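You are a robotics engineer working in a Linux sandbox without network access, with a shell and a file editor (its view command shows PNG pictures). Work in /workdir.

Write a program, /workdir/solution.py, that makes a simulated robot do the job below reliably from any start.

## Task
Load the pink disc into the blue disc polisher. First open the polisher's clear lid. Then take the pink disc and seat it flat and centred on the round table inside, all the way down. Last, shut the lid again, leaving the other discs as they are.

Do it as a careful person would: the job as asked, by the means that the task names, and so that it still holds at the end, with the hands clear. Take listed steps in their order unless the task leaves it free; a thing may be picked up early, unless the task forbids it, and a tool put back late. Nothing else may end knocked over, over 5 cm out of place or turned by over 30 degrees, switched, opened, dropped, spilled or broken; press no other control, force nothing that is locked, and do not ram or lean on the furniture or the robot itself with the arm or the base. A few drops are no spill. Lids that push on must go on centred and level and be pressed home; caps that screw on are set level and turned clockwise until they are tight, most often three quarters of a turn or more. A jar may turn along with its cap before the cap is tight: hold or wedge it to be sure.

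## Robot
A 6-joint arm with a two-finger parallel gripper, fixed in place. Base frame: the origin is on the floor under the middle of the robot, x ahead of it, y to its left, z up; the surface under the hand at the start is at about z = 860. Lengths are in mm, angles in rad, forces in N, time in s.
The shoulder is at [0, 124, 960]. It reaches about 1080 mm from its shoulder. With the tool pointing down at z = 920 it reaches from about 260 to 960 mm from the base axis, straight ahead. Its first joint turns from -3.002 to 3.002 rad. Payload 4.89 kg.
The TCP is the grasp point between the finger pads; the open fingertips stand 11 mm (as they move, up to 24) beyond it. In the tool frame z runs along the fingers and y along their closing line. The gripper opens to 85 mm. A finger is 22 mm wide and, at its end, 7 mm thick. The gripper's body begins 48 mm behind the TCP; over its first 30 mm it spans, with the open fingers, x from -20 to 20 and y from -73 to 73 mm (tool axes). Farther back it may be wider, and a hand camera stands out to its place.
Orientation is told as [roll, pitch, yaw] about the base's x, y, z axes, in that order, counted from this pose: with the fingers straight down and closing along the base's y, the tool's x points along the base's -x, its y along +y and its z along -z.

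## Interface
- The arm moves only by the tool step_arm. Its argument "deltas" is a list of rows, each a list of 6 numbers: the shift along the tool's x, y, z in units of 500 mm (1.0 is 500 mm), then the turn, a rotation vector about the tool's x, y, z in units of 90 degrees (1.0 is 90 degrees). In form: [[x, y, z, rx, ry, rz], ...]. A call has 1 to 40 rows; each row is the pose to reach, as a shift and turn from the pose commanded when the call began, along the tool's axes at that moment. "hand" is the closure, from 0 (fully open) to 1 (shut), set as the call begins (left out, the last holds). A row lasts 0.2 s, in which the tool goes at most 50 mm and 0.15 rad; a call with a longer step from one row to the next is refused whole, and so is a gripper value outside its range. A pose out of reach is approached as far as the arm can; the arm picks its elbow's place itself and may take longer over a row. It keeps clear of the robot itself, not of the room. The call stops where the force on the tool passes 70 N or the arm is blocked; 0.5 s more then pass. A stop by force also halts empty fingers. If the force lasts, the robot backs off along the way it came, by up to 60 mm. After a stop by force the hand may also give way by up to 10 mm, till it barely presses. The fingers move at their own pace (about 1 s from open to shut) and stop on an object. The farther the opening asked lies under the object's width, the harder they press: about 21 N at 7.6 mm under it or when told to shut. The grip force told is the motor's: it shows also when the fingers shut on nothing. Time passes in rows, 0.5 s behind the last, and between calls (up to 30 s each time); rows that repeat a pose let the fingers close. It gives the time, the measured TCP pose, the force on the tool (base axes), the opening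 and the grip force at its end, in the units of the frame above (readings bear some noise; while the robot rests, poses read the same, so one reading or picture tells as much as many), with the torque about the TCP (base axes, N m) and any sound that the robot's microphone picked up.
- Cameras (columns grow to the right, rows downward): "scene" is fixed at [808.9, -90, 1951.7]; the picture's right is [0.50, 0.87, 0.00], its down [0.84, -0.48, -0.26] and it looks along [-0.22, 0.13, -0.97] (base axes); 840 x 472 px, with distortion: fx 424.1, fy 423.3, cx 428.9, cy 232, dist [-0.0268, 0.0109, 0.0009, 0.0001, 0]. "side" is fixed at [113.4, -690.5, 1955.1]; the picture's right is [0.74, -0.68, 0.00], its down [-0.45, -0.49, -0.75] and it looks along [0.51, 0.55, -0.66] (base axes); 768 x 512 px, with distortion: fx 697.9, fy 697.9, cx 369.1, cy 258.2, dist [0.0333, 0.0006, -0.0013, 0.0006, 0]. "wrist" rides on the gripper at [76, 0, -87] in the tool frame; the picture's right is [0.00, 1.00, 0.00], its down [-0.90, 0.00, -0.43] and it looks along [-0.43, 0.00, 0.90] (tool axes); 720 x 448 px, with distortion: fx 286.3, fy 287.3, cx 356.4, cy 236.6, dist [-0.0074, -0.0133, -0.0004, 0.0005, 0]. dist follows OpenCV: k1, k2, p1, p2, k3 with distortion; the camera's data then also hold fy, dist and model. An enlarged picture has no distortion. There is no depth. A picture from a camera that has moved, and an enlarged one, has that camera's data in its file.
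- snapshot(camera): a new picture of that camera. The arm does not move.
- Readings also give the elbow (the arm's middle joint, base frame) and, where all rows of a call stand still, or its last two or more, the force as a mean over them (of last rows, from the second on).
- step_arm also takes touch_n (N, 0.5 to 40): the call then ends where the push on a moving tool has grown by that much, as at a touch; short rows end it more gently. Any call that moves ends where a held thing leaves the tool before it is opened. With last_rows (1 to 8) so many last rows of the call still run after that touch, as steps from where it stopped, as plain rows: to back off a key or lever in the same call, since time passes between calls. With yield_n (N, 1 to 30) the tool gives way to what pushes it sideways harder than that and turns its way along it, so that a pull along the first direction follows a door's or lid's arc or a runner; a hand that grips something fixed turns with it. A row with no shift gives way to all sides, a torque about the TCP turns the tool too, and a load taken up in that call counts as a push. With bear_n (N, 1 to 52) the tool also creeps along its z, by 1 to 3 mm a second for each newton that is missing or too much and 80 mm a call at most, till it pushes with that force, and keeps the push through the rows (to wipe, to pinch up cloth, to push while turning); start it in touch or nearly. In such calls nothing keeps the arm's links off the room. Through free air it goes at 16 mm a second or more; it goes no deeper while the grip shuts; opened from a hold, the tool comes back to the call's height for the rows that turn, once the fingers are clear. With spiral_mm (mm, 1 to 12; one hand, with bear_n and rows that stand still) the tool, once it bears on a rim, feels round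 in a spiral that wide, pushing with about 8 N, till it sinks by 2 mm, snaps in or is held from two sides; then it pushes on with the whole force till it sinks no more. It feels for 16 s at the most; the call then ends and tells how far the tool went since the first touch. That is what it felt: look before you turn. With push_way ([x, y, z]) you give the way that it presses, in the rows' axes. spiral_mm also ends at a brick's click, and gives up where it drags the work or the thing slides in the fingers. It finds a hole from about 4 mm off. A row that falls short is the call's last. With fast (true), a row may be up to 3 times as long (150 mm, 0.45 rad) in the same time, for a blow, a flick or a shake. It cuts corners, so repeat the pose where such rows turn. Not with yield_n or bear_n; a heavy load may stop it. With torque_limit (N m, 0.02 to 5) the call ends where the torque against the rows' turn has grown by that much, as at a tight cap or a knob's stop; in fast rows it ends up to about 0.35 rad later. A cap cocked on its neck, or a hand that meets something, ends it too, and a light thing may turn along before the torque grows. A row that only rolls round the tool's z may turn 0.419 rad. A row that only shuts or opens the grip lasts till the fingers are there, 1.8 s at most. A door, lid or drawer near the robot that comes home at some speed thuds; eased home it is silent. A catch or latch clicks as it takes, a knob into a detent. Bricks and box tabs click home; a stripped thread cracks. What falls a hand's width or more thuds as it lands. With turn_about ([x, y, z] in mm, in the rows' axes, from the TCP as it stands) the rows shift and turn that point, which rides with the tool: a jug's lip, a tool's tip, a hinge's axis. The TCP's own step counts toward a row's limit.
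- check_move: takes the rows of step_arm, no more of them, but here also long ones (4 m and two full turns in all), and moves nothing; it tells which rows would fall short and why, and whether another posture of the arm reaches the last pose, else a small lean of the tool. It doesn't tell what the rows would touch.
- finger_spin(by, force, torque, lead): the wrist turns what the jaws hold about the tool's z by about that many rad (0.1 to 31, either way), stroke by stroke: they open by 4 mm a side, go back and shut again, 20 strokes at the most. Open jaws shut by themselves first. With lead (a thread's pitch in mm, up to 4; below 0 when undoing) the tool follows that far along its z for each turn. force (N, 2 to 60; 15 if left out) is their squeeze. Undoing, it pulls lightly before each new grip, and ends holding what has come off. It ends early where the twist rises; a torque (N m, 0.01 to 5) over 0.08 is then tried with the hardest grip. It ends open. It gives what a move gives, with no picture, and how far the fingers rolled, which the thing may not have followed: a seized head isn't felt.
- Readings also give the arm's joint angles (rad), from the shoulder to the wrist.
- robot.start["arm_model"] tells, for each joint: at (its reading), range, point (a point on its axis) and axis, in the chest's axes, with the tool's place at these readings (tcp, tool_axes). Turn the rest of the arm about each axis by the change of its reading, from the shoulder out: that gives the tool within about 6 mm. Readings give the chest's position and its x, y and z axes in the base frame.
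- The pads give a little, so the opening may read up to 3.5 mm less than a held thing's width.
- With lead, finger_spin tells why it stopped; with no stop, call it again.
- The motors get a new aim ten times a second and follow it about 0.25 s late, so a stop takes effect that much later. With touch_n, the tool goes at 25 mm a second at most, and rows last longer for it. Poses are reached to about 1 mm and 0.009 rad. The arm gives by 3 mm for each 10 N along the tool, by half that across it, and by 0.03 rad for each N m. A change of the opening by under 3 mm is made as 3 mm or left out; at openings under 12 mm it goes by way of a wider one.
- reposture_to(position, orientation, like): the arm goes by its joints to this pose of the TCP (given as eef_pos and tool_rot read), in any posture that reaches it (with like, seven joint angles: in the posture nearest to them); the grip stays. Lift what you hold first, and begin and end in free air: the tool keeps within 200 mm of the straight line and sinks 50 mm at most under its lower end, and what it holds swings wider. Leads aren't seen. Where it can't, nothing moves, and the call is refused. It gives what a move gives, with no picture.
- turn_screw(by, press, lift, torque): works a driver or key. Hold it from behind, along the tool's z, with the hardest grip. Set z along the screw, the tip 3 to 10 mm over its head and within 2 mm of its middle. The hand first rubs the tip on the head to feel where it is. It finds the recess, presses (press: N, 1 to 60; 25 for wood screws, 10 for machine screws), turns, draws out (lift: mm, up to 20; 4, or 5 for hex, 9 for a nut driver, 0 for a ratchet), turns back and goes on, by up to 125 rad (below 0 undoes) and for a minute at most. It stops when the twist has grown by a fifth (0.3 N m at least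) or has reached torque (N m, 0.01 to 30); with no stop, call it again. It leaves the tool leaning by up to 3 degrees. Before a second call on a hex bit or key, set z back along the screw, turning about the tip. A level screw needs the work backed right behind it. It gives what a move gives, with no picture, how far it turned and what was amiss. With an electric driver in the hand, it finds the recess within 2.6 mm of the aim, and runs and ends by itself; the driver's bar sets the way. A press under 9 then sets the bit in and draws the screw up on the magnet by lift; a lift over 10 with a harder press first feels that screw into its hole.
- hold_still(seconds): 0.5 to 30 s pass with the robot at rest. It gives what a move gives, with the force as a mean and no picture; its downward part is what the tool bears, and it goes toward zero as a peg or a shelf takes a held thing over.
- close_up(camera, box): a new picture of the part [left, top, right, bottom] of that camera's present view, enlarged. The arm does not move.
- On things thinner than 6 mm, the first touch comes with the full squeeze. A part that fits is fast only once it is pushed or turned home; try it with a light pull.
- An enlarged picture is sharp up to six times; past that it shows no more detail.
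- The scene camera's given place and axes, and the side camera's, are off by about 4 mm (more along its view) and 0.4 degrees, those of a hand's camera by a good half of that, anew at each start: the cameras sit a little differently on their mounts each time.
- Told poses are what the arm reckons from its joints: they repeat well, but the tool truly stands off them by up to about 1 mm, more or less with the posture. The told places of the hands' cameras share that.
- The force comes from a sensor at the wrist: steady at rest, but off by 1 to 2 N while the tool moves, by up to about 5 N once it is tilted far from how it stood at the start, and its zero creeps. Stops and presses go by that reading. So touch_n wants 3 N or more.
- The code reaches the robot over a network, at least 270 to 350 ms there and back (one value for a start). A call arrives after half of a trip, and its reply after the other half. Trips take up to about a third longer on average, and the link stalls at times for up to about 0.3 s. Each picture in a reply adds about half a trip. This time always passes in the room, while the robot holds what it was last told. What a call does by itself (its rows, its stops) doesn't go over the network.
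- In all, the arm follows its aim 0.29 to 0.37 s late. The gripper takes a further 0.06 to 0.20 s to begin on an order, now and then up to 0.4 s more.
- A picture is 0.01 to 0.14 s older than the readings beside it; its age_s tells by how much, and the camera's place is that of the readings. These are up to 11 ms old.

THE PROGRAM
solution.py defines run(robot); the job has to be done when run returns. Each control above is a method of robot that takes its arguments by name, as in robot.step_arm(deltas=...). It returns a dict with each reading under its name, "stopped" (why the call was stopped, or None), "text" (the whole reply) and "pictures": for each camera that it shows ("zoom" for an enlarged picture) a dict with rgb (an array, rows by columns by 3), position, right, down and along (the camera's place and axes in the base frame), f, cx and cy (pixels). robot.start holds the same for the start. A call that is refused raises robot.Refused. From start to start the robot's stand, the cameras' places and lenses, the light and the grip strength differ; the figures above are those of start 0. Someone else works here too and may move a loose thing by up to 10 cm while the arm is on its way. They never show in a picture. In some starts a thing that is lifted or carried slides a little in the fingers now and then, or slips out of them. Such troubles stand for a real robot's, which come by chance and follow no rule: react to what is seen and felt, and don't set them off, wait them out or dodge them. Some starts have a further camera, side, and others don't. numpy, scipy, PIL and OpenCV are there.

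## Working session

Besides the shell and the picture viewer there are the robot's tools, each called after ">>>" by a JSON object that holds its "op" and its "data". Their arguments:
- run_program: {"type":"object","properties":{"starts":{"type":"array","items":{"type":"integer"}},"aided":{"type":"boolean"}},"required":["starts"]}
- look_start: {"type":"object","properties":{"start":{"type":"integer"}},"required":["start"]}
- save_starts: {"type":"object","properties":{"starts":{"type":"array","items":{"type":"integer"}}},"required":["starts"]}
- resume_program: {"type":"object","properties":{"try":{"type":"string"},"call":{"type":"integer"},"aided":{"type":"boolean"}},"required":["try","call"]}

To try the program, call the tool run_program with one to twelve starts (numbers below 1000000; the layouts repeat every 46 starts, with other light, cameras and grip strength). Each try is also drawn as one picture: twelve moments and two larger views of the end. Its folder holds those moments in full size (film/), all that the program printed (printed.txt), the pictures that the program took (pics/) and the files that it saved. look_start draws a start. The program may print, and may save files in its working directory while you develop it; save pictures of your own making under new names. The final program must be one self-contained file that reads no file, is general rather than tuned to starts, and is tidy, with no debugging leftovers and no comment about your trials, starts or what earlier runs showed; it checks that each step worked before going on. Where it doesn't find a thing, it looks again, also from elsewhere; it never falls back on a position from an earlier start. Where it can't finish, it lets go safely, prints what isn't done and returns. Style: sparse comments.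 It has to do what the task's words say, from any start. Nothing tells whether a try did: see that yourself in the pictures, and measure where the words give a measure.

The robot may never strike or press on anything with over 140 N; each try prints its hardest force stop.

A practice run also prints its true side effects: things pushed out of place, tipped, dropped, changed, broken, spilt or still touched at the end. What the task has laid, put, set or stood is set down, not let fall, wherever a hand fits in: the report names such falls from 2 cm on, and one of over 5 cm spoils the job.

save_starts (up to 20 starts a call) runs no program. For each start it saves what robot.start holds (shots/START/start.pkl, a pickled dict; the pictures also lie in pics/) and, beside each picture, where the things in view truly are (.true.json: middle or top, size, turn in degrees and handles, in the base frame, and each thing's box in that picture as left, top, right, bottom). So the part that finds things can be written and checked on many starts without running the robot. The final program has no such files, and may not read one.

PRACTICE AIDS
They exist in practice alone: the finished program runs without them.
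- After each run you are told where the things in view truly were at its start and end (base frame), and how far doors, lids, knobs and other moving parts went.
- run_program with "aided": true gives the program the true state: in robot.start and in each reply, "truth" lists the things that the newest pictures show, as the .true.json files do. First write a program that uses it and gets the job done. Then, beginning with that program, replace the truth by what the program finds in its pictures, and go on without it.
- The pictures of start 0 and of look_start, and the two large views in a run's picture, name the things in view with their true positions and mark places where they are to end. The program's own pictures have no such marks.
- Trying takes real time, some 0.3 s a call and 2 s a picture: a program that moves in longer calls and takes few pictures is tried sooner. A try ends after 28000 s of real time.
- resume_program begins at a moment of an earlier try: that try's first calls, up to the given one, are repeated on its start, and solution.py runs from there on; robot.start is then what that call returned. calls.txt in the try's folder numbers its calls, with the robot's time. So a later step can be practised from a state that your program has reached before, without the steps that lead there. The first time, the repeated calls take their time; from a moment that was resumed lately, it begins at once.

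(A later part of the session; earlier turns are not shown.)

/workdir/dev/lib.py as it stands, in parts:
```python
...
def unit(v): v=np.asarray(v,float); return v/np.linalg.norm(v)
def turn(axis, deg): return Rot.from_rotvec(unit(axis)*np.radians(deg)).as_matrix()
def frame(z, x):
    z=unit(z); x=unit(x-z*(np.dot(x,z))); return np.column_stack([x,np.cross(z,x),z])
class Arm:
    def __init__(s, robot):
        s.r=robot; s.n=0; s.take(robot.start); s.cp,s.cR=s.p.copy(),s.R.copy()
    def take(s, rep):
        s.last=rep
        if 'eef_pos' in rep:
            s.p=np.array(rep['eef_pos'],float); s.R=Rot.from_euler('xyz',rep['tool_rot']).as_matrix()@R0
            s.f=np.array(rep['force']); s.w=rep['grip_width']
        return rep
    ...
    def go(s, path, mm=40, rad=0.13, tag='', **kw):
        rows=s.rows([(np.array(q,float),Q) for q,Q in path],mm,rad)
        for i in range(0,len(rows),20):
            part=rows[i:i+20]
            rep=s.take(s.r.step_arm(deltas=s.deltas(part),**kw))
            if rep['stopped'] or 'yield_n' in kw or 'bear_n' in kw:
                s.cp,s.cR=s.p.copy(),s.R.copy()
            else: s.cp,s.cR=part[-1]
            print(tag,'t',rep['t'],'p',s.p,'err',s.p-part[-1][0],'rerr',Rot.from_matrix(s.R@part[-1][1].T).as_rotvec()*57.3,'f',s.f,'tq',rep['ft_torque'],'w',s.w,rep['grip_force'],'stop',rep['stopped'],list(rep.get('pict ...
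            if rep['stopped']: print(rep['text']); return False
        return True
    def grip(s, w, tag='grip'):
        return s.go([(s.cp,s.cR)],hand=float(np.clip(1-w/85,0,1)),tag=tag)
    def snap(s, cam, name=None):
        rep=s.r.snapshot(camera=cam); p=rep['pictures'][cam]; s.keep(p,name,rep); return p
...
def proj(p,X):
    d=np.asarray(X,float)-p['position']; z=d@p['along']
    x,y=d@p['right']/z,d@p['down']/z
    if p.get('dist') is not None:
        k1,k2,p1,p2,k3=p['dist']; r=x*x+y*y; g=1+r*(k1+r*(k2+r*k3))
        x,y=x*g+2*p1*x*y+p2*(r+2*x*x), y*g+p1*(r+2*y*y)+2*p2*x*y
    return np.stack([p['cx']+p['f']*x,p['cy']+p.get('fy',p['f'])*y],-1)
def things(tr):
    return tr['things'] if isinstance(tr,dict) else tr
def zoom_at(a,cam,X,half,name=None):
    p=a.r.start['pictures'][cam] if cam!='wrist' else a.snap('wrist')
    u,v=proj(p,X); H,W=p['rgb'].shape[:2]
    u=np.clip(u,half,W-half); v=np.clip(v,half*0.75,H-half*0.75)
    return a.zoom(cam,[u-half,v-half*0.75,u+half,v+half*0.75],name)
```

View /tmp/m.png

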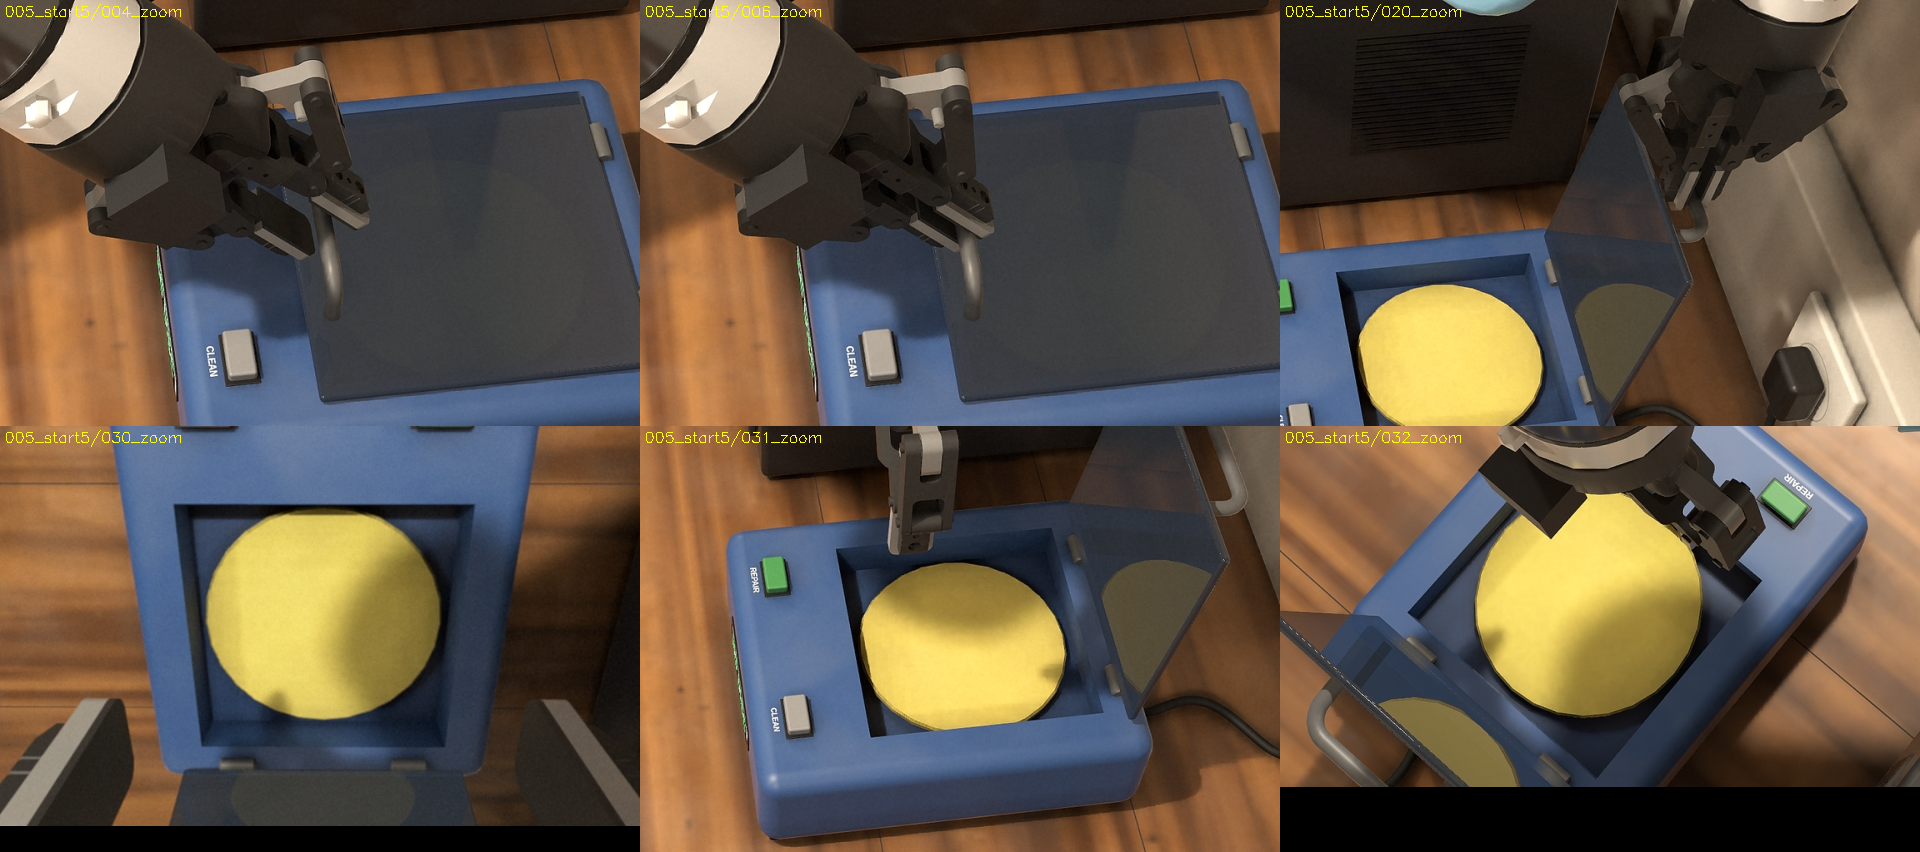

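```bash
cd /workdir/dev; cat > ortho.py <<'E'
import sys; sys.path.insert(0,'/workdir/dev')
from lib import *
def ortho(p,O,a,b,ra,rb,res):
    A=np.arange(ra[0],ra[1]+1e-6,res); B=np.arange(rb[0],rb[1]+1e-6,res)
    X=O+A[None,:,None]*a+B[:,None,None]*b
    uv=proj(p,X).astype(np.float32)
    im=cv2.remap(np.ascontiguousarray(p['rgb'][:,:,::-1]),uv[...,0],uv[...,1],cv2.INTER_CUBIC)
    for t in A[np.abs(A%10)<1e-6]:
        i=int(round((t-ra[0])/res)); cv2.line(im,(i,0),(i,8),(0,0,255),1)
        if t%20==0: cv2.putText(im,str(int(t)),(i-10,20),0,0.35,(255,255,255),1)
        for s in B[np.abs(B%10)<1e-6]:
            j=int(round((s-rb[0])/res)); cv2.circle(im,(i,j),1,(0,0,255),-1)
    for t in B[np.abs(B%20)<1e-6]:
        i=int(round((t-rb[0])/res)); cv2.putText(im,str(int(t)),(2,i+3),0,0.35,(255,255,255),1)
    return im
if __name__=='__main__':
    u=unit([1,1,0]); v=unit([-1,1,0]); W=np.array([750,85,0.])
    p=pickle.load(open('../runs/005_start5/wz_over.pkl','rb'))
    q=pickle.load(open('../runs/004_start5/w_close.pkl','rb'))
    ims=[ortho(p,W+Z*935,v,u,(-110,110),(-140,110),1/3),ortho(p,W+Z*917,v,u,(-110,110),(-140,110),1/3),ortho(q,W+Z*938,v,u,(-110,110),(-140,110),1/3)]
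    cv2.imwrite('/tmp/m.png',np.hstack(ims))
E
python3 ortho.py
```

```text
(no output)
```

View /tmp/m.png

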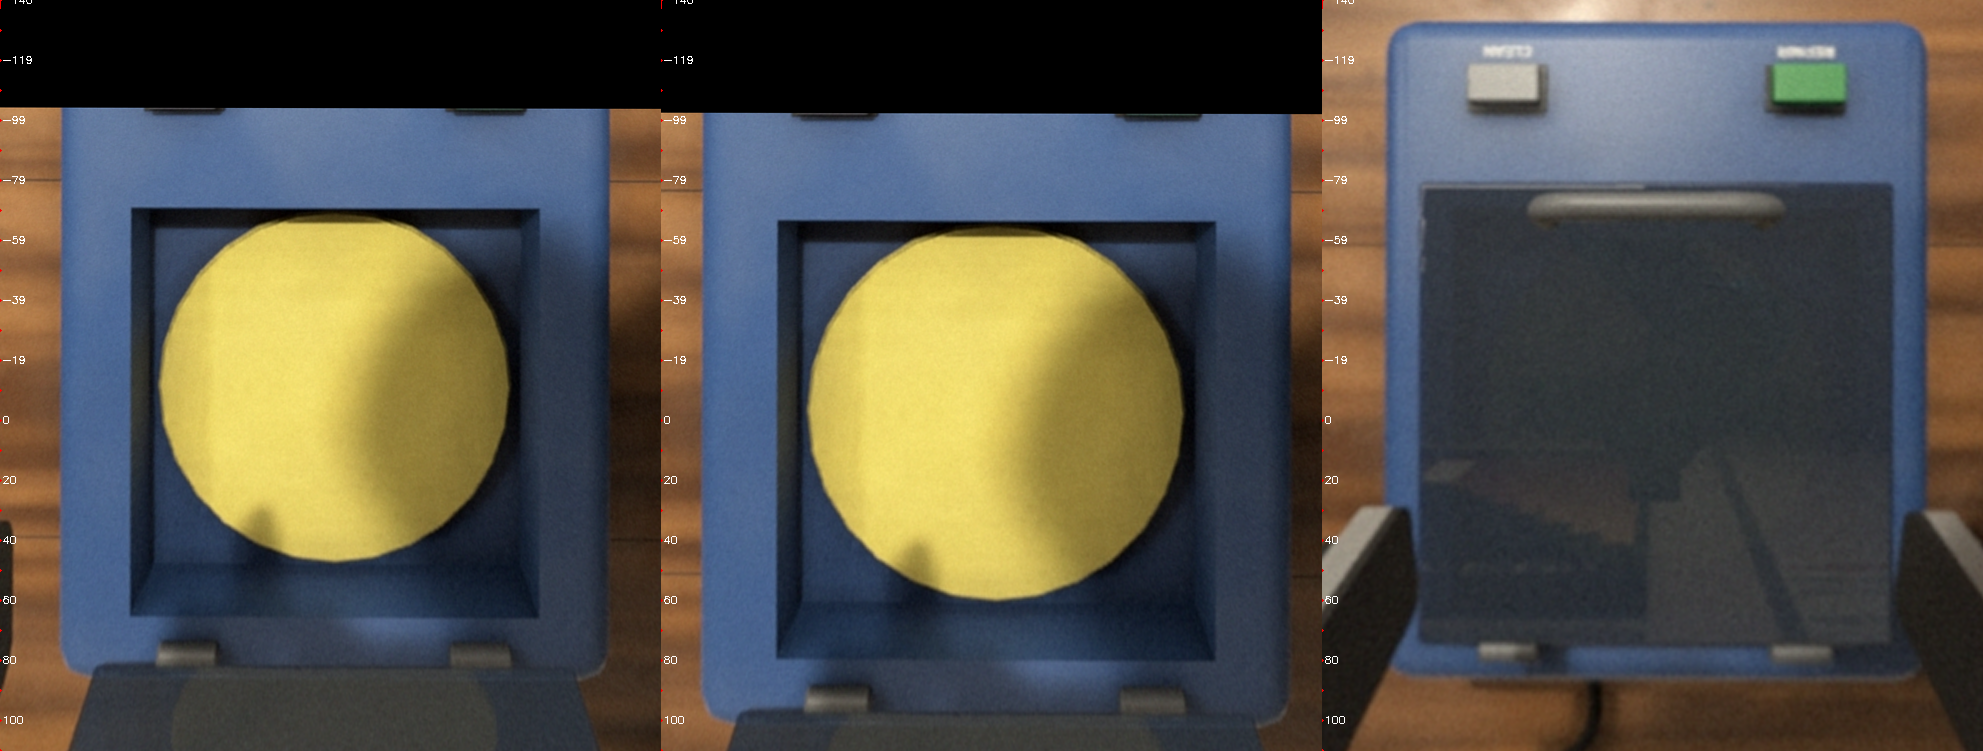

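```bash
cd /workdir/dev; python3 - <<'E'
s=open('lib.py').read()
s=s.replace("if rep['stopped'] or 'yield_n' in kw or 'bear_n' in kw:","if rep['stopped'] or 'yield_n' in kw or 'bear_n' in kw or np.linalg.norm(s.p-part[-1][0])>4:")
s=s.replace("s.r=robot; s.n=0; s.take(robot.start);","s.r=robot; s.n=0; s.cams={}; s.take(robot.start if 'eef_pos' in robot.start else robot.hold_still(seconds=0.5));")
s=s.replace("p=a.r.start['pictures'][cam] if cam!='wrist' else a.snap('wrist')","p=a.cams[cam] if cam in a.cams and cam!='wrist' else a.snap(cam); a.cams[cam]=p")
s+='''
def tip(w): return 24-56.9+np.sqrt(57.15**2-(w/2-5.3)**2)
def discs(a,W):
    d=[t for t in things(a.truth) if t['name']=='disc']
    d.sort(key=lambda t:np.linalg.norm(np.array(t['centre'])-W))
    return [(np.array(d[0]['centre'])-W).tolist(),d[0]['tilt'],d[0]['yaw'],d[0]['foot_top_z']] if d else None
'''
open('lib.py','w').write(s)
E
cat > e3.py <<'E'
def run(robot):
    a=Arm(robot)
    W=np.array([750,85,917.]); u=unit([1,1,0]); v=unit([-1,1,0]); D=np.array([833,-228,926.])
    up=turn(v,-3)@Z
    Rg=frame(-up,-v)
    a.go([(D+up*68+Z*130-u*30,Rg),(D+up*110,Rg)],hand=1-24/85,tag='over')
    print(a.last['text'])
    a.snap('wrist','w_pre')
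    a.go([(D+up*68,Rg)],tag='down',mm=15)
    a.grip(0)
    zoom_at(a,'side',D+Z*40,70,'s_grip')
    a.go([(D+up*110,Rg)],tag='lift',mm=10)
    a.go([(D+up*220,Rg)],tag='lift',mm=25)
    a.snap('wrist','w_held')
    d=np.array([0,1.,0]); x=np.cross(Z,d)
    def way(deg): return d*np.cos(np.radians(deg))-Z*np.sin(np.radians(deg))
    al=32; E=W+d*60+Z*2
    Rp=frame(way(al),x); Pp=E-way(al)*128
    mid=frame(-Z,x)
    a.go([(D+up*220+np.array([-60,40,20]),mid),(Pp+Z*100-d*40,Rp),(Pp+Z*40,Rp)],tag='carry')
    print(a.last['text'])
    zoom_at(a,'scene',W,120,'c_held'); print(discs(a,W))
    a.snap('wrist','w_held2')
    a.go([(Pp,Rp)],tag='land',mm=8)
    zoom_at(a,'side',W,80,'s_land'); print(discs(a,W))
E
cat lib.py e3.py > ../solution.py
```

```text
(no output)
```

>>> {"op": "resume_program", "data": {"try": "005_start5", "call": 27, "aided": true}}

```text
start 5: the program ran to its end; ended at 63 s after 16 calls; force stops 0; side effects: none; picture: runs/006_start5/film.png
truly, at the start (base frame, mm): disc polisher lid middle [747.0, 82.0, 940.0], turned to -0.0 degrees (shut 0.0, open 100.0); disc middle [833.0, -228.0, 926.0], turned -45.0 degrees; disc polisher well top [750.0, 85.0, 917.0], turned -45.0 degrees; disc polisher repair key middle [638.0, 44.0, 939.0], slid to -0.0 (shut 0.0, open 3.0); disc polisher clean key middle [709.0, -27.0, 939.0], slid to -0.0 (shut 0.0, open 3.0); disc copier verify key middle [506.0, 181.0, 1037.0], slid to -0.0 (shut 0.0, open 3.0); disc copier copy key middle [450.0, 238.0, 1037.0], slid to -0.0 (shut 0.0, open 3.0); disc middle [769.0, -292.0, 926.0], turned -45.0 degrees; disc polisher middle [736.0, 71.0, 897.0], turned -45.0 degrees; disc middle [801.0, -260.0, 926.0], turned -45.0 degrees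; disc copier upper tray middle [516.0, 248.0, 968.0], slid to 0.0 (shut 0.0, open 150.0); disc middle [864.0, -196.0, 926.0], turned -45.0 degrees
truly, at the end (base frame, mm): disc polisher lid middle [816.0, 151.0, 1018.0], turned to 98.0 degrees (shut 0.0, open 100.0); disc middle [833.0, -230.0, 926.0], turned -45.0 degrees; disc polisher well top [750.0, 85.0, 917.0], turned -45.0 degrees; disc polisher table middle [750.0, 85.0, 914.0], turned to 0.0 degrees (shut 0.0, open 360.0); disc polisher clean key middle [709.0, -27.0, 939.0], slid to -0.0 (shut 0.0, open 3.0); disc polisher middle [736.0, 71.0, 897.0], turned -45.0 degrees; disc polisher repair key middle [638.0, 44.0, 939.0], slid to -0.0 (shut 0.0, open 3.0); disc polisher cord middle [901.0, 167.0, 876.0]; disc polisher plug middle [950.0, 186.0, 955.0], turned -45.0 degrees; disc middle [896.0, -164.0, 926.0], turned -45.0 degrees; disc middle [864.0, -196.0, 926.0], turned -45.0 degrees; disc copier verify key middle [506.0, 181.0, 1037.0], slid to -0.0 (shut 0.0, open 3.0); disc stand middle [835.0, -226.0, 880.0], turned -45.0 degrees; disc middle [801.0, -260.0, 926.0], turned -45.0 degrees; disc copier upper tray middle [516.0, 248.0, 968.0], slid to 0.0 (shut 0.0, open 150.0); disc copier middle [566.0, 297.0, 980.0], turned -45.0 degrees
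truly, parts that move: disc polisher lid turns from 0 (shut) to 100 (open) degrees: -0 at the start, -0 to 98.6 on the way, 98 at the end; disc polisher repair key slides from 0 (shut) to 3 (open) mm: -0 at the start, -0 to -0 on the way, -0 at the end; disc polisher clean key slides from 0 (shut) to 3 (open) mm: -0 at the start, -0 to -0 on the way, -0 at the end; disc copier verify key slides from 0 (shut) to 3 (open) mm: -0 at the start, -0 to -0 on the way, -0 at the end; disc copier copy key slides from 0 (shut) to 3 (open) mm: -0 at the start, -0 to -0 on the way, -0 at the end; disc copier upper tray slides from 0 (shut) to 150 (open) mm: 0 at the start, 0 to 0 on the way, 0 at the end; disc copier lower tray slides from 0 (shut) to 150 (open) mm: 0 at the start, 0 to 0 on the way, 0 at the end; disc polisher table turns from 0 (shut) to 360 (open) degrees: 0 at the start, 0 to 0 on the way, 0 at the end
rce: [-0.6, -1.3, -0.3]
ft_torque: [0.19, -0.09, 0.03]
grip_width: 23.7
grip_force: 0.1
joint angles: [-0.475, 0.764, 0.0, 0.782, 1.564, 1.518, -2.834]
elbow: [325.0, -128.1, 1266.8]
joints allow a turn about the tool's z of: [5.76, -0.175]
chest position: [0.1, 0.1, 959.9]
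chest axes: [[1.0, 0.0, 0.0], [0.0, 1.0, 0.0], [0.0, 0.0, 1.0]]
down t 43.9 p [ 831.1 -230.1  994.3] err [0.62 0.42 0.39] rerr [ 0.07 -0.23  0.1 ] f [-1.  -1.  -0.5] tq [0.14, -0.15, 0.01] w 23.7 0.1 stop None [] 
grip t 45.7 p [ 831.  -230.1  994.5] err [0.52 0.42 0.59] rerr [-0.01 -0.15  0.1 ] f [-1.2 -1.2  0. ] tq [0.06, -0.09, 0.01] w 1.5 34.2 stop None [] 
lift t 48.7 p [ 829.1 -232.1 1036.5] err [ 0.17 -0.03  0.65] rerr [ 0.07 -0.23  0.1 ] f [ 0.2 -0.7 -0.4] tq [0.1, 0.02, -0.01] w 0.0 32.8 stop stopped in row 5: the held thing left the tool; the commanded pose is now the measured one [] 
t: 48.7
eef_pos: [829.1, -232.1, 1036.5]
tool_rot: [-0.056, 0.002, 2.358]
force: [0.2, -0.7, -0.4]
ft_torque: [0.1, 0.02, -0.01]
grip_width: 0.0
grip_force: 32.8
joint angles: [-0.476, 0.761, 0.0, 0.787, 1.567, 1.518, -2.834]
elbow: [324.1, -128.1, 1268.0]
joints allow a turn about the tool's z of: [5.76, -0.175]
chest position: [0.1, 0.1, 959.9]
chest axes: [[1.0, 0.0, 0.0], [0.0, 1.0, 0.0], [0.0, 0.0, 1.0]]
stopped in row 5: the held thing left the tool; the commanded pose is now the measured one
lift t 50.8 p [ 825.1 -235.7 1145.7] err [0.24 0.44 0.  ] rerr [-0.14 -0.03  0.1 ] f [-0.9 -0.2 -1. ] tq [0.03, -0.13, -0.01] w 0.0 32.4 stop None [] 
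carry t 56.3 p [ 763.2 -171.6 1155.5] err [ 0.2   0.47 -0.34] rerr [-0.32  0.06  0.  ] f [-0.3 -0.9 -0.3] tq [0.13, -0.05, -0.01] w 0.0 33.4 stop None [] 
carry t 59.1 p [ 750.5   36.7 1026.8] err [ 0.5   0.25 -0.03] rerr [0.33 0.12 0.23] f [-1.7 -1.5 -0.8] tq [0.16, -0.15, -0.17] w 0.0 33.0 stop None [] 
t: 59.1
eef_pos: [750.5, 36.7, 1026.8]
tool_rot: [1.018, 0.002, 0.004]
force: [-1.7, -1.5, -0.8]
ft_torque: [0.16, -0.15, -0.17]
grip_width: 0.0
grip_force: 33.0
joint angles: [-0.429, 0.593, 0.0, 1.239, 1.236, 0.689, -0.721]
elbow: [279.0, -93.1, 1311.9]
joints allow a turn about the tool's z of: [3.665, -2.269]
chest position: [0.1, 0.1, 959.9]
chest axes: [[1.0, 0.0, 0.0], [0.0, 1.0, 0.0], [0.0, 0.0, 1.0]]
[[146.0, -249.0, 9.0], 93, -45.0, [866.0, 986.0]]
land t 62.7 p [749.3  36.5 986.9] err [-0.7   0.05  0.07] rerr [0.21 0.12 0.23] f [-2.  -1.9  0.4] tq [0.06, -0.15, -0.19] w 0.0 33.8 stop None [] 
[[146.0, -249.0, 9.0], 93, -45.0, [866.0, 986.0]]
```

```bash
cd /workdir; head -8 runs/006_start5/printed.txt; ls runs/006_start5/pics | grep png; python3 - <<'E'
import pickle,cv2,numpy as np
ims=[pickle.load(open(f'/workdir/runs/006_start5/{n}.pkl','rb'))['rgb'][:,:,::-1] for n in ['w_pre','s_grip']]
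ims=[cv2.resize(i,(int(i.shape[1]*600/i.shape[0]),600)) for i in ims]
cv2.imwrite('/tmp/m.png',np.hstack(ims))
E
```

```text
over t 41.8 p [ 829.5 -231.3 1036.2] err [0.57 0.77 0.35] rerr [ 0.07 -0.07  0.22] f [-0.6 -1.3 -0.3] tq [0.19, -0.09, 0.03] w 23.7 0.1 stop None [] 
t: 41.8
eef_pos: [829.5, -231.3, 1036.2]
tool_rot: [-0.054, 0.0, 2.36]
force: [-0.6, -1.3, -0.3]
ft_torque: [0.19, -0.09, 0.03]
grip_width: 23.7
grip_force: 0.1
034_side.png
037_wrist.png
040_side.png
041_zoom.png
045_wrist.png
049_scene.png
050_zoom.png
051_wrist.png
053_zoom.png
```

View /tmp/m.png

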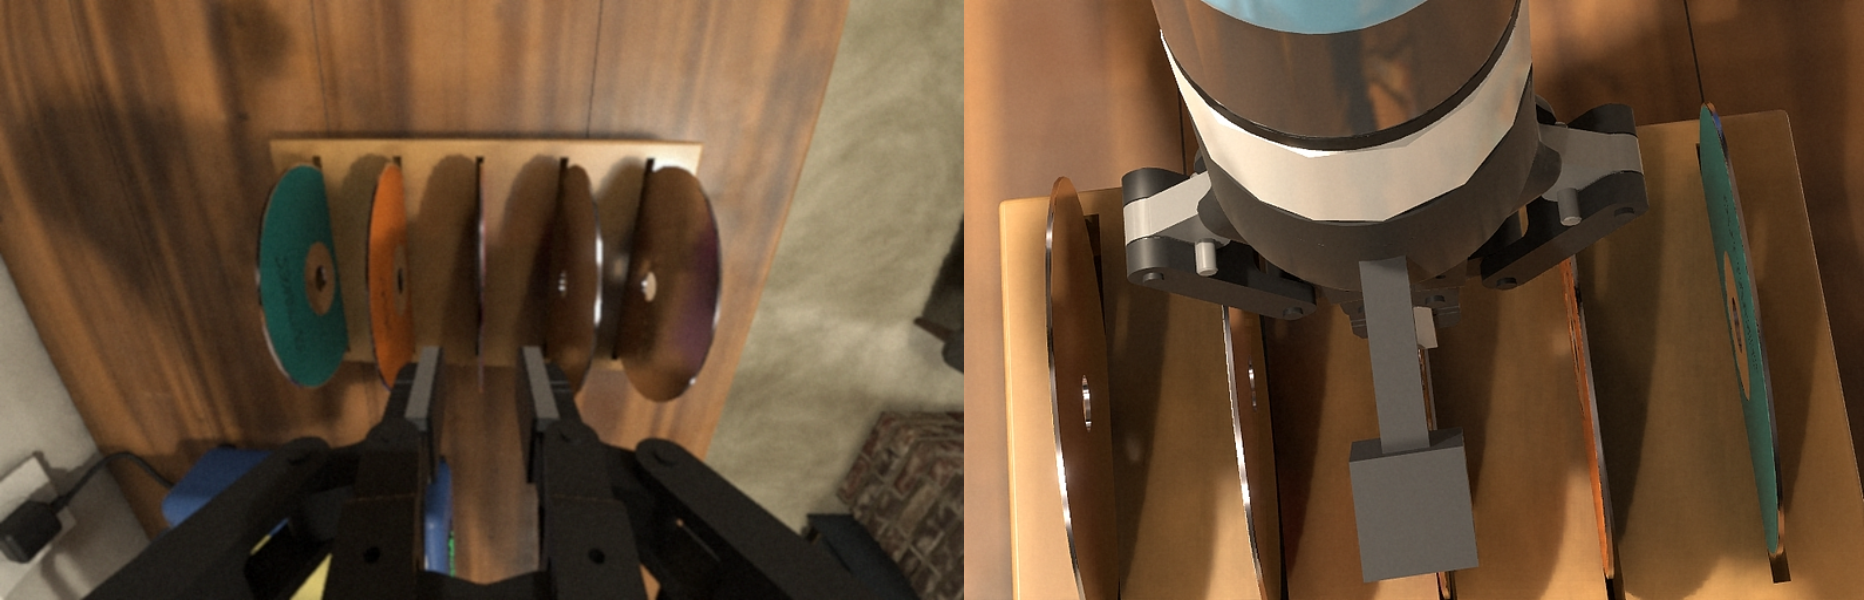

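```bash
cd /workdir/dev; cat > e4.py <<'E'
def run(robot):
    a=Arm(robot)
    W=np.array([750,85,917.]); u=unit([1,1,0]); v=unit([-1,1,0]); D=np.array([833,-228,926.])
    up=turn(v,-3)@Z
    Rg=frame(-up,-v)
    for k in range(3):
        a.go([(D+up*110,Rg)],hand=1-24/85,tag='over')
        a.go([(D+up*68,Rg)],tag='down',mm=15)
        a.grip(0)
        ok=True
        for h in (5,10,15,20,30,40,60):
            ok=a.go([(D+up*(68+h),Rg)],tag=f'lift{h}',mm=10)
            a.snap('side'); print(discs(a,D+up*h))
            if not ok or a.w<0.5: ok=False; break
        if ok: break
E
cat lib.py e4.py > ../solution.py; cat ../runs/006_start5/calls.txt | head -40 | tail -16
```

```text
25 36.3 s close_up
26 36.8 s close_up
27 37.3 s snapshot
28 41.8 s step_arm
29 42.1 s snapshot
30 43.9 s step_arm
31 45.7 s step_arm
32 46.1 s snapshot
33 46.6 s close_up
34 48.7 s step_arm
35 50.8 s step_arm
36 51.1 s snapshot
37 56.3 s step_arm
38 59.1 s step_arm
39 59.4 s snapshot
40 59.9 s close_up
```

>>> {"op": "resume_program", "data": {"try": "006_start5", "call": 29, "aided": true}}

```text
start 5: the program ran to its end; ended at 72 s after 28 calls; force stops 0; side effects: disc is still touched; picture: runs/007_start5/film.png
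truly, at the start (base frame, mm): disc polisher lid middle [747.0, 82.0, 940.0], turned to -0.0 degrees (shut 0.0, open 100.0); disc middle [833.0, -228.0, 926.0], turned -45.0 degrees; disc polisher well top [750.0, 85.0, 917.0], turned -45.0 degrees; disc polisher repair key middle [638.0, 44.0, 939.0], slid to -0.0 (shut 0.0, open 3.0); disc polisher clean key middle [709.0, -27.0, 939.0], slid to -0.0 (shut 0.0, open 3.0); disc copier verify key middle [506.0, 181.0, 1037.0], slid to -0.0 (shut 0.0, open 3.0); disc copier copy key middle [450.0, 238.0, 1037.0], slid to -0.0 (shut 0.0, open 3.0); disc middle [769.0, -292.0, 926.0], turned -45.0 degrees; disc polisher middle [736.0, 71.0, 897.0], turned -45.0 degrees; disc middle [801.0, -260.0, 926.0], turned -45.0 degrees; disc copier upper tray middle [516.0, 248.0, 968.0], slid to 0.0 (shut 0.0, open 150.0); disc middle [864.0, -196.0, 926.0], turned -45.0 degrees
truly, at the end (base frame, mm): disc polisher lid middle [816.0, 151.0, 1018.0], turned to 98.0 degrees (shut 0.0, open 100.0); disc middle [829.0, -228.0, 986.0], turned -45.0 degrees; disc polisher well top [750.0, 85.0, 917.0], turned -45.0 degrees; disc middle [801.0, -260.0, 926.0], turned -45.0 degrees; disc middle [864.0, -196.0, 926.0], turned -45.0 degrees; disc middle [769.0, -292.0, 926.0], turned -45.0 degrees; disc middle [896.0, -164.0, 926.0], turned -45.0 degrees; disc stand middle [835.0, -226.0, 880.0], turned -45.0 degrees; disc polisher clean key middle [709.0, -27.0, 939.0], slid to -0.0 (shut 0.0, open 3.0); disc polisher middle [736.0, 71.0, 897.0], turned -45.0 degrees; disc polisher repair key middle [638.0, 44.0, 939.0], slid to -0.0 (shut 0.0, open 3.0); disc polisher table middle [750.0, 85.0, 914.0], turned to 0.0 degrees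 (shut 0.0, open 360.0); transfer bench third top drawer middle [767.0, -153.0, 692.0], slid to 0.0 (shut 0.0, open 400.0); disc polisher plug middle [950.0, 186.0, 955.0], turned -45.0 degrees; disc polisher cord middle [901.0, 167.0, 876.0]
truly, parts that move: disc polisher lid turns from 0 (shut) to 100 (open) degrees: -0 at the start, -0 to 98 on the way, 98 at the end; disc polisher repair key slides from 0 (shut) to 3 (open) mm: -0 at the start, -0 to -0 on the way, -0 at the end; disc polisher clean key slides from 0 (shut) to 3 (open) mm: -0 at the start, -0 to -0 on the way, -0 at the end; disc copier verify key slides from 0 (shut) to 3 (open) mm: -0 at the start, -0 to -0 on the way, -0 at the end; disc copier copy key slides from 0 (shut) to 3 (open) mm: -0 at the start, -0 to -0 on the way, -0 at the end; disc copier upper tray slides from 0 (shut) to 150 (open) mm: 0 at the start, 0 to 0 on the way, 0 at the end; disc polisher table turns from 0 (shut) to 360 (open) degrees: 0 at the start, 0 to 0 on the way, 0 at the end; disc copier lower tray slides from 0 (shut) to 150 (open) mm: 0 at the start, 0 to 0 on the way, 0 at the end
bout the tool's z of: [5.76, -0.175]
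chest position: [0.1, 0.1, 959.9]
chest axes: [[1.0, 0.0, 0.0], [0.0, 1.0, 0.0], [0.0, 0.0, 1.0]]
stopped in row 1: the held thing left the tool; the commanded pose is now the measured one
[[-2.2598578088146724, 1.740142191185356, -19.972590695091526], 95, -45.0, [864.0, 988.0]]
over t 55.6 p [ 829.1 -231.3 1035.6] err [ 0.17  0.77 -0.25] rerr [ 0.07 -0.07  0.1 ] f [-0.6 -0.6 -0.6] tq [0.1, -0.08, -0.01] w 24.0 0.1 stop None [] 
down t 57.2 p [ 830.4 -230.5  994.5] err [-0.08  0.02  0.59] rerr [ 0.07 -0.07  0.1 ] f [-0.9 -0.5  0.3] tq [0.08, -0.13, 0.01] w 24.0 0.1 stop None [] 
grip t 59.0 p [ 830.4 -230.5  994.3] err [-0.08  0.02  0.39] rerr [ 0.07 -0.07  0.1 ] f [-0.9 -0.9  0.3] tq [0.12, -0.11, 0.01] w 2.1 34.1 stop None [] 
lift5 t 60.2 p [ 830.5 -230.8  998.7] err [ 0.2 -0.1 -0.2] rerr [-0.01 -0.15  0.1 ] f [-0.1 -0.2 -0.6] tq [0.01, 0.01, -0.01] w 2.1 34.5 stop None [] 
[[-1.8149644522036397, 2.185035547796332, -0.9931476737729099], 93, -45.0, [868.0, 992.0]]
lift10 t 61.9 p [ 830.6 -230.7 1004. ] err [0.49 0.19 0.11] rerr [-0.01 -0.15  0.1 ] f [-0.3 -0.2 -1.2] tq [0.03, -0.03, -0.02] w 2.1 34.5 stop None [] 
[[-1.6299289044072793, 2.3700710955926922, -0.9862953475457061], 93, -45.0, [873.0, 997.0]]
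lift15 t 63.7 p [ 830.4 -230.8 1008.7] err [ 0.47  0.27 -0.19] rerr [ 0.07 -0.07  0.1 ] f [-0.1 -0.8 -2.1] tq [0.11, -0.01, -0.01] w 2.1 33.8 stop None [] 
[[-1.4448933566110327, 2.555106643389024, -0.979443021318616], 93, -45.0, [878.0, 1002.0]]
lift20 t 65.4 p [ 829.7 -231.6 1014.2] err [-0.04 -0.34  0.32] rerr [ 0.07 -0.23  0.1 ] f [-1.  -0.1 -1.2] tq [0.02, -0.14, -0.02] w 2.1 34.1 stop None [] 
[[-1.2598578088146724, 2.740142191185356, 0.02740930490847404], 94, -45.0, [884.0, 1008.0]]
lift30 t 67.3 p [ 829.8 -231.5 1023.8] err [ 0.43  0.13 -0.07] rerr [ 0.07 -0.07  0.1 ] f [-0.6 -0.5 -1. ] tq [0.08, -0.09, -0.01] w 2.1 33.9 stop None [] 
[[-0.8897867132219517, 3.1102132867780483, -0.9588860426372321], 94, -45.0, [893.0, 1017.0]]
lift40 t 69.0 p [ 828.8 -232.1 1034.2] err [-0.2  -0.1   0.35] rerr [ 0.07 -0.07  0.1 ] f [-0.1 -0.6 -1. ] tq [0.09, -0.01, -0.01] w 2.1 34.0 stop None [] 
[[-1.519715617629231, 2.480284382370712, 0.05481860981706177], 94, -45.0, [903.0, 1028.0]]
lift60 t 71.2 p [ 828.3 -232.8 1054.1] err [ 0.04 -0.06  0.28] rerr [-0.01 -0.15  0.1 ] f [-0.1 -0.9 -0.6] tq [0.13, 0.0, -0.02] w 2.1 34.6 stop None [] 
[[-1.7795734264439034, 2.220426573556068, 0.08222791472553581], 94, -45.0, [924.0, 1048.0]]
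```

```bash
cd /workdir; head -24 runs/007_start5/printed.txt | cut -c1-220
```

```text
over t 43.5 p [ 829.2 -232.  1036.1] err [0.27 0.07 0.25] rerr [ 0.07 -0.23  0.1 ] f [-0.5 -1.  -0.1] tq [0.15, -0.07, 0.02] w 23.7 0.1 stop None [] 
down t 45.1 p [ 830.4 -230.3  993.9] err [-0.08  0.22 -0.01] rerr [ 0.07 -0.23  0.1 ] f [-0.2 -1.1 -0.1] tq [0.15, -0.04, 0.02] w 23.7 0.1 stop None [] 
grip t 47.0 p [ 830.4 -230.6  994. ] err [-0.08 -0.08  0.09] rerr [0.07 0.34 0.1 ] f [-0.7 -0.8 -0.9] tq [0.12, -0.11, 0.0] w 1.5 33.9 stop None [] 
lift5 t 48.2 p [ 830.4 -230.5  999.6] err [0.1 0.2 0.7] rerr [0.07 0.34 0.1 ] f [-0.8 -1.1 -0.8] tq [0.15, -0.12, 0.0] w 1.5 33.9 stop None [] 
[[0.18503554779636033, 0.1850355477963319, 1.00685232622709], 93, -45.0, [872.0, 992.0]]
lift10 t 50.0 p [ 830.3 -230.4 1004.5] err [0.19 0.49 0.61] rerr [0.07 0.34 0.1 ] f [-0.9 -0.6 -1.5] tq [0.08, -0.12, -0.02] w 1.5 34.8 stop None [] 
[[0.37007109559272067, 0.37007109559269225, 1.0137046524542939], 93, -45.0, [877.0, 997.0]]
lift15 t 51.7 p [ 829.6 -230.7 1009.1] err [-0.33  0.37  0.21] rerr [0.15 0.26 0.1 ] f [-0.4 -0.5 -1.1] tq [0.09, -0.06, -0.01] w 0.9 16.3 stop None [] 
[[-0.4448933566110327, 2.555106643389024, -14.979443021318616], 94, -45.0, [865.0, 988.0]]
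lift20 t 53.2 p [ 829.1 -231.6 1013.2] err [-0.64 -0.34 -0.68] rerr [0.07 0.34 0.1 ] f [-0.6  0.3 -0.7] tq [-0.04, -0.07, -0.01] w 0.0 33.1 stop stopped in row 1: the held thing left the tool; the commanded pose is now t
t: 53.2
eef_pos: [829.1, -231.6, 1013.2]
tool_rot: [-0.049, -0.005, 2.358]
force: [-0.6, 0.3, -0.7]
ft_torque: [-0.04, -0.07, -0.01]
grip_width: 0.0
grip_force: 33.1
joint angles: [-0.475, 0.77, 0.0, 0.831, 1.609, 1.522, -2.833]
elbow: [326.0, -129.1, 1265.0]
joints allow a turn about the tool's z of: [5.76, -0.175]
chest position: [0.1, 0.1, 959.9]
chest axes: [[1.0, 0.0, 0.0], [0.0, 1.0, 0.0], [0.0, 0.0, 1.0]]
stopped in row 1: the held thing left the tool; the commanded pose is now the measured one
[[-2.2598578088146724, 1.740142191185356, -19.972590695091526], 95, -45.0, [864.0, 988.0]]
```

```bash
cd /workdir/dev; tail -2 ../runs/007_start5/calls.txt; cat > e5.py <<'E'
def run(robot):
    a=Arm(robot)
    W=np.array([750,85,917.]); u=unit([1,1,0]); v=unit([-1,1,0]); D=np.array([833,-228,926.])
    up=turn(v,-3)@Z
    Rg=frame(-up,-v)
    a.go([(D+up*220,Rg)],tag='lift',mm=25)
    zoom_at(a,'wrist',a.p+a.R[:,2]*68,150,'w_held')
    d=np.array([0,1.,0]); x=np.cross(Z,d)
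    def way(deg): return d*np.cos(np.radians(deg))-Z*np.sin(np.radians(deg))
    al=32; E=W+d*60+Z*2
    Rp=frame(way(al),x); Pp=E-way(al)*128
    mid=frame(-Z,x)
    a.go([(D+up*220+np.array([-60,40,20]),mid),(Pp+Z*100-d*40,Rp),(Pp+Z*40,Rp)],tag='carry')
    zoom_at(a,'scene',W,120,'c_held'); print(discs(a,W))
    a.snap('wrist','w_held2')
    a.go([(Pp,Rp)],tag='land',mm=8)
    zoom_at(a,'side',W,80,'s_land'); print(discs(a,W))
    w=36
    a.grip(w)
    zoom_at(a,'side',W,80,'s_open'); print(discs(a,W))
    def at(C,th,s=16):
        z=way(th); R=frame(z,x); ydown=-R[:,1]
        return C+z*s-z*tip(w)-ydown*w/2, R
    def edge(al): return E-Z*2-way(al)*120
    for al_,th in [(20,40),(14,48),(9.5,55),(9.5,70)]:
        a.go([at(edge(al_),th)],tag=f'low{al_},{th}',mm=4,rad=0.05)
        zoom_at(a,'side',W,80); print(discs(a,W))
    for o in (4,8,12):
        a.go([at(edge(9.5)-d*o,70)],tag=f'out{o}',mm=2)
        zoom_at(a,'side',W,80); print(discs(a,W))
E
cat lib.py e5.py > ../solution.py
```

```text
56 71.2 s step_arm
57 71.6 s snapshot
```

>>> {"op": "resume_program", "data": {"try": "007_start5", "call": 57, "aided": true}}

```text
start 5: the program ran to its end; ended at 105 s after 27 calls; force stops 0; side effects: none; picture: runs/008_start5/film.png
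truly, at the start (base frame, mm): disc polisher lid middle [747.0, 82.0, 940.0], turned to -0.0 degrees (shut 0.0, open 100.0); disc middle [833.0, -228.0, 926.0], turned -45.0 degrees; disc polisher well top [750.0, 85.0, 917.0], turned -45.0 degrees; disc polisher repair key middle [638.0, 44.0, 939.0], slid to -0.0 (shut 0.0, open 3.0); disc polisher clean key middle [709.0, -27.0, 939.0], slid to -0.0 (shut 0.0, open 3.0); disc copier verify key middle [506.0, 181.0, 1037.0], slid to -0.0 (shut 0.0, open 3.0); disc copier copy key middle [450.0, 238.0, 1037.0], slid to -0.0 (shut 0.0, open 3.0); disc middle [769.0, -292.0, 926.0], turned -45.0 degrees; disc polisher middle [736.0, 71.0, 897.0], turned -45.0 degrees; disc middle [801.0, -260.0, 926.0], turned -45.0 degrees; disc copier upper tray middle [516.0, 248.0, 968.0], slid to 0.0 (shut 0.0, open 150.0); disc middle [864.0, -196.0, 926.0], turned -45.0 degrees
truly, at the end (base frame, mm): disc polisher lid middle [816.0, 151.0, 1018.0], turned to 98.0 degrees (shut 0.0, open 100.0); disc middle [831.0, -217.0, 926.0], turned -41.0 degrees; disc polisher well top [750.0, 85.0, 917.0], turned -45.0 degrees; disc polisher table middle [750.0, 85.0, 914.0], turned to 0.0 degrees (shut 0.0, open 360.0); disc polisher middle [736.0, 71.0, 897.0], turned -45.0 degrees; disc polisher clean key middle [709.0, -27.0, 939.0], slid to -0.0 (shut 0.0, open 3.0); disc polisher repair key middle [638.0, 44.0, 939.0], slid to -0.0 (shut 0.0, open 3.0); disc polisher cord middle [901.0, 167.0, 876.0]; disc middle [896.0, -164.0, 926.0], turned -45.0 degrees; disc polisher plug middle [950.0, 186.0, 955.0], turned -45.0 degrees; disc middle [864.0, -196.0, 926.0], turned -45.0 degrees; disc stand middle [835.0, -226.0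, 880.0], turned -45.0 degrees; disc middle [801.0, -260.0, 926.0], turned -45.0 degrees; disc copier verify key middle [506.0, 181.0, 1037.0], slid to -0.0 (shut 0.0, open 3.0); transfer bench third top drawer middle [767.0, -153.0, 692.0], slid to 0.0 (shut 0.0, open 400.0); disc copier upper tray middle [516.0, 248.0, 968.0], slid to 0.0 (shut 0.0, open 150.0)
truly, parts that move: disc polisher lid turns from 0 (shut) to 100 (open) degrees: -0 at the start, -0 to 98 on the way, 98 at the end; disc polisher repair key slides from 0 (shut) to 3 (open) mm: -0 at the start, -0 to -0 on the way, -0 at the end; disc polisher clean key slides from 0 (shut) to 3 (open) mm: -0 at the start, -0 to -0 on the way, -0 at the end; disc copier verify key slides from 0 (shut) to 3 (open) mm: -0 at the start, -0 to -0 on the way, -0 at the end; disc copier copy key slides from 0 (shut) to 3 (open) mm: -0 at the start, -0 to -0 on the way, -0 at the end; disc copier upper tray slides from 0 (shut) to 150 (open) mm: 0 at the start, 0 to 0 on the way, 0 at the end; disc polisher table turns from 0 (shut) to 360 (open) degrees: 0 at the start, 0 to 0 on the way, 0 at the end; disc copier lower tray slides from 0 (shut) to 150 (open) mm: 0 at the start, 0 to 0 on the way, 0 at the end
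lift t 74.0 p [ 825.1 -236.7 1145.2] err [ 0.24 -0.56 -0.5 ] rerr [-0.18  0.01  0.1 ] f [-0.7 -0.1 -0.7] tq [0.01, -0.1, -0.01] w 0.0 32.8 stop None [] 
carry t 80.0 p [ 762.7 -172.2 1155.5] err [-0.3  -0.13 -0.34] rerr [-0.26  0.11  0.  ] f [-0.4 -1.1 -0.3] tq [0.15, -0.07, 0.0] w 0.0 32.8 stop None [] 
carry t 82.8 p [ 749.8   36.8 1026.8] err [-0.2   0.35 -0.03] rerr [0.1  0.23 0.29] f [-2.4 -2.3 -1.2] tq [0.26, -0.2, -0.26] w 0.0 33.1 stop None [] 
[[146.0, -249.0, 9.0], 93, -45.0, [866.0, 986.0]]
land t 86.4 p [749.9  36.9 986.5] err [-0.1   0.45 -0.33] rerr [-0.02  0.23  0.23] f [-1.8 -2.   0. ] tq [0.09, -0.15, -0.17] w 0.0 33.4 stop None [] 
[[146.0, -249.0, 9.0], 93, -45.0, [866.0, 986.0]]
grip t 89.2 p [749.8  36.9 986.8] err [-0.2   0.45 -0.03] rerr [-0.02  0.23  0.23] f [-1.9 -2.2 -0.3] tq [0.15, -0.16, -0.18] w 36.0 0.0 stop None [] 
[[146.0, -249.0, 9.0], 93, -45.0, [866.0, 986.0]]
low20,40 t 91.3 p [749.8  38.4 976.2] err [-0.2  -0.18 -0.02] rerr [0.02 0.11 0.11] f [-2.  -1.5  0. ] tq [0.1, -0.19, -0.18] w 36.0 0.1 stop None [] 
[[146.0, -249.0, 9.0], 93, -45.0, [866.0, 986.0]]
low14,48 t 93.6 p [749.5  37.8 963.1] err [-0.5   0.42 -0.04] rerr [0.23 0.23 0.11] f [-1.9 -0.9 -0.6] tq [0.12, -0.22, -0.15] w 36.0 0.1 stop None [] 
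[[146.0, -249.0, 9.0], 93, -45.0, [866.0, 986.0]]
low9.5,55 t 95.7 p [749.6  37.2 952.9] err [-0.4  -0.28  0.18] rerr [ 0.18 -0.11  0.11] f [-1.4 -1.1 -0.6] tq [0.14, -0.18, -0.09] w 36.0 0.0 stop None [] 
[[146.0, -249.0, 9.0], 93, -45.0, [866.0, 986.0]]
low9.5,70 t 98.5 p [749.6  40.9 949.9] err [-0.4  -0.33  0.53] rerr [-0.   -0.17  0.11] f [-0.7 -1.1 -0.9] tq [0.19, -0.12, -0.03] w 36.0 0.2 stop None [] 
[[146.0, -249.0, 9.0], 93, -45.0, [866.0, 986.0]]
out4 t 100.4 p [750.1  36.9 949.4] err [ 0.1  -0.33  0.03] rerr [ 0.11 -0.23  0.11] f [-0.6 -0.5 -0.5] tq [0.09, -0.09, -0.04] w 36.0 0.1 stop None [] 
[[146.0, -249.0, 9.0], 93, -45.0, [866.0, 986.0]]
out8 t 102.3 p [750.   33.1 949.6] err [ 0.   -0.13  0.23] rerr [ 0.11 -0.23  0.11] f [-1.5 -0.8 -1.2] tq [0.15, -0.21, -0.08] w 36.0 0.1 stop None [] 
[[146.0, -249.0, 9.0], 93, -45.0, [866.0, 986.0]]
out12 t 104.5 p [749.6  28.8 949.5] err [-0.4  -0.43  0.13] rerr [ 0.11 -0.23  0.17] f [-1.5  0.  -0.7] tq [0.03, -0.2, -0.08] w 36.0 0.0 stop None [] 
[[146.0, -249.0, 9.0], 93, -45.0, [866.0, 986.0]]
```

```bash
cd /workdir; ls runs/008_start5/pics | grep png | tr '\n' ' '; python3 - <<'E'
import pickle,cv2,numpy as np
ps=[pickle.load(open(f'/workdir/runs/008_start5/{n}.pkl','rb')) for n in ['w_held','c_held']]
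for p in ps: print([t for t in p['truth'] if t['name']=='disc'])
ims=[p['rgb'][:,:,::-1] for p in ps]
ims=[cv2.resize(i,(int(i.shape[1]*500/i.shape[0]),500)) for i in ims]
cv2.imwrite('/tmp/m.png',np.hstack(ims))
E
```

```text
072_side.png 074_wrist.png 076_zoom.png 080_scene.png 081_zoom.png 082_wrist.png 084_side.png 085_zoom.png 088_zoom.png 090_zoom.png 092_zoom.png 095_zoom.png 097_zoom.png 099_zoom.png 102_zoom.png 104_zoom.png [{'name': 'disc', 'centre': [831.0, -217.0, 926.0], 'size': [120.0, 120.0, 2.0], 'yaw': -41.0, 'tilt': 85, 'foot_top_z': [842.0, 1009.0]}, {'name': 'disc', 'centre': [801.0, -260.0, 926.0], 'size': [120.0, 120.0, 2.0], 'yaw': -45.0, 'tilt': 93, 'foot_top_z': [866.0, 986.0]}, {'name': 'disc', 'centre': [864.0, -196.0, 926.0], 'size': [120.0, 120.0, 2.0], 'yaw': -45.0, 'tilt': 93, 'foot_top_z': [866.0, 986.0]}, {'name': 'disc', 'centre': [769.0, -292.0, 926.0], 'size': [120.0, 120.0, 2.0], 'yaw': -45.0, 'tilt': 93, 'foot_top_z': [866.0, 986.0]}, {'name': 'disc', 'centre': [896.0, -164.0, 926.0], 'size': [120.0, 120.0, 2.0], 'yaw': -45.0, 'tilt': 93, 'foot_top_z': [866.0, 986.0]}]
[{'name': 'disc', 'centre': [831.0, -217.0, 926.0], 'size': [120.0, 120.0, 2.0], 'yaw': -41.0, 'tilt': 85, 'foot_top_z': [842.0, 1009.0]}, {'name': 'disc', 'centre': [896.0, -164.0, 926.0], 'size': [120.0, 120.0, 2.0], 'yaw': -45.0, 'tilt': 93, 'foot_top_z': [866.0, 986.0]}, {'name': 'disc', 'centre': [864.0, -196.0, 926.0], 'size': [120.0, 120.0, 2.0], 'yaw': -45.0, 'tilt': 93, 'foot_top_z': [866.0, 986.0]}, {'name': 'disc', 'centre': [801.0, -260.0, 926.0], 'size': [120.0, 120.0, 2.0], 'yaw': -45.0, 'tilt': 93, 'foot_top_z': [866.0, 986.0]}]
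```

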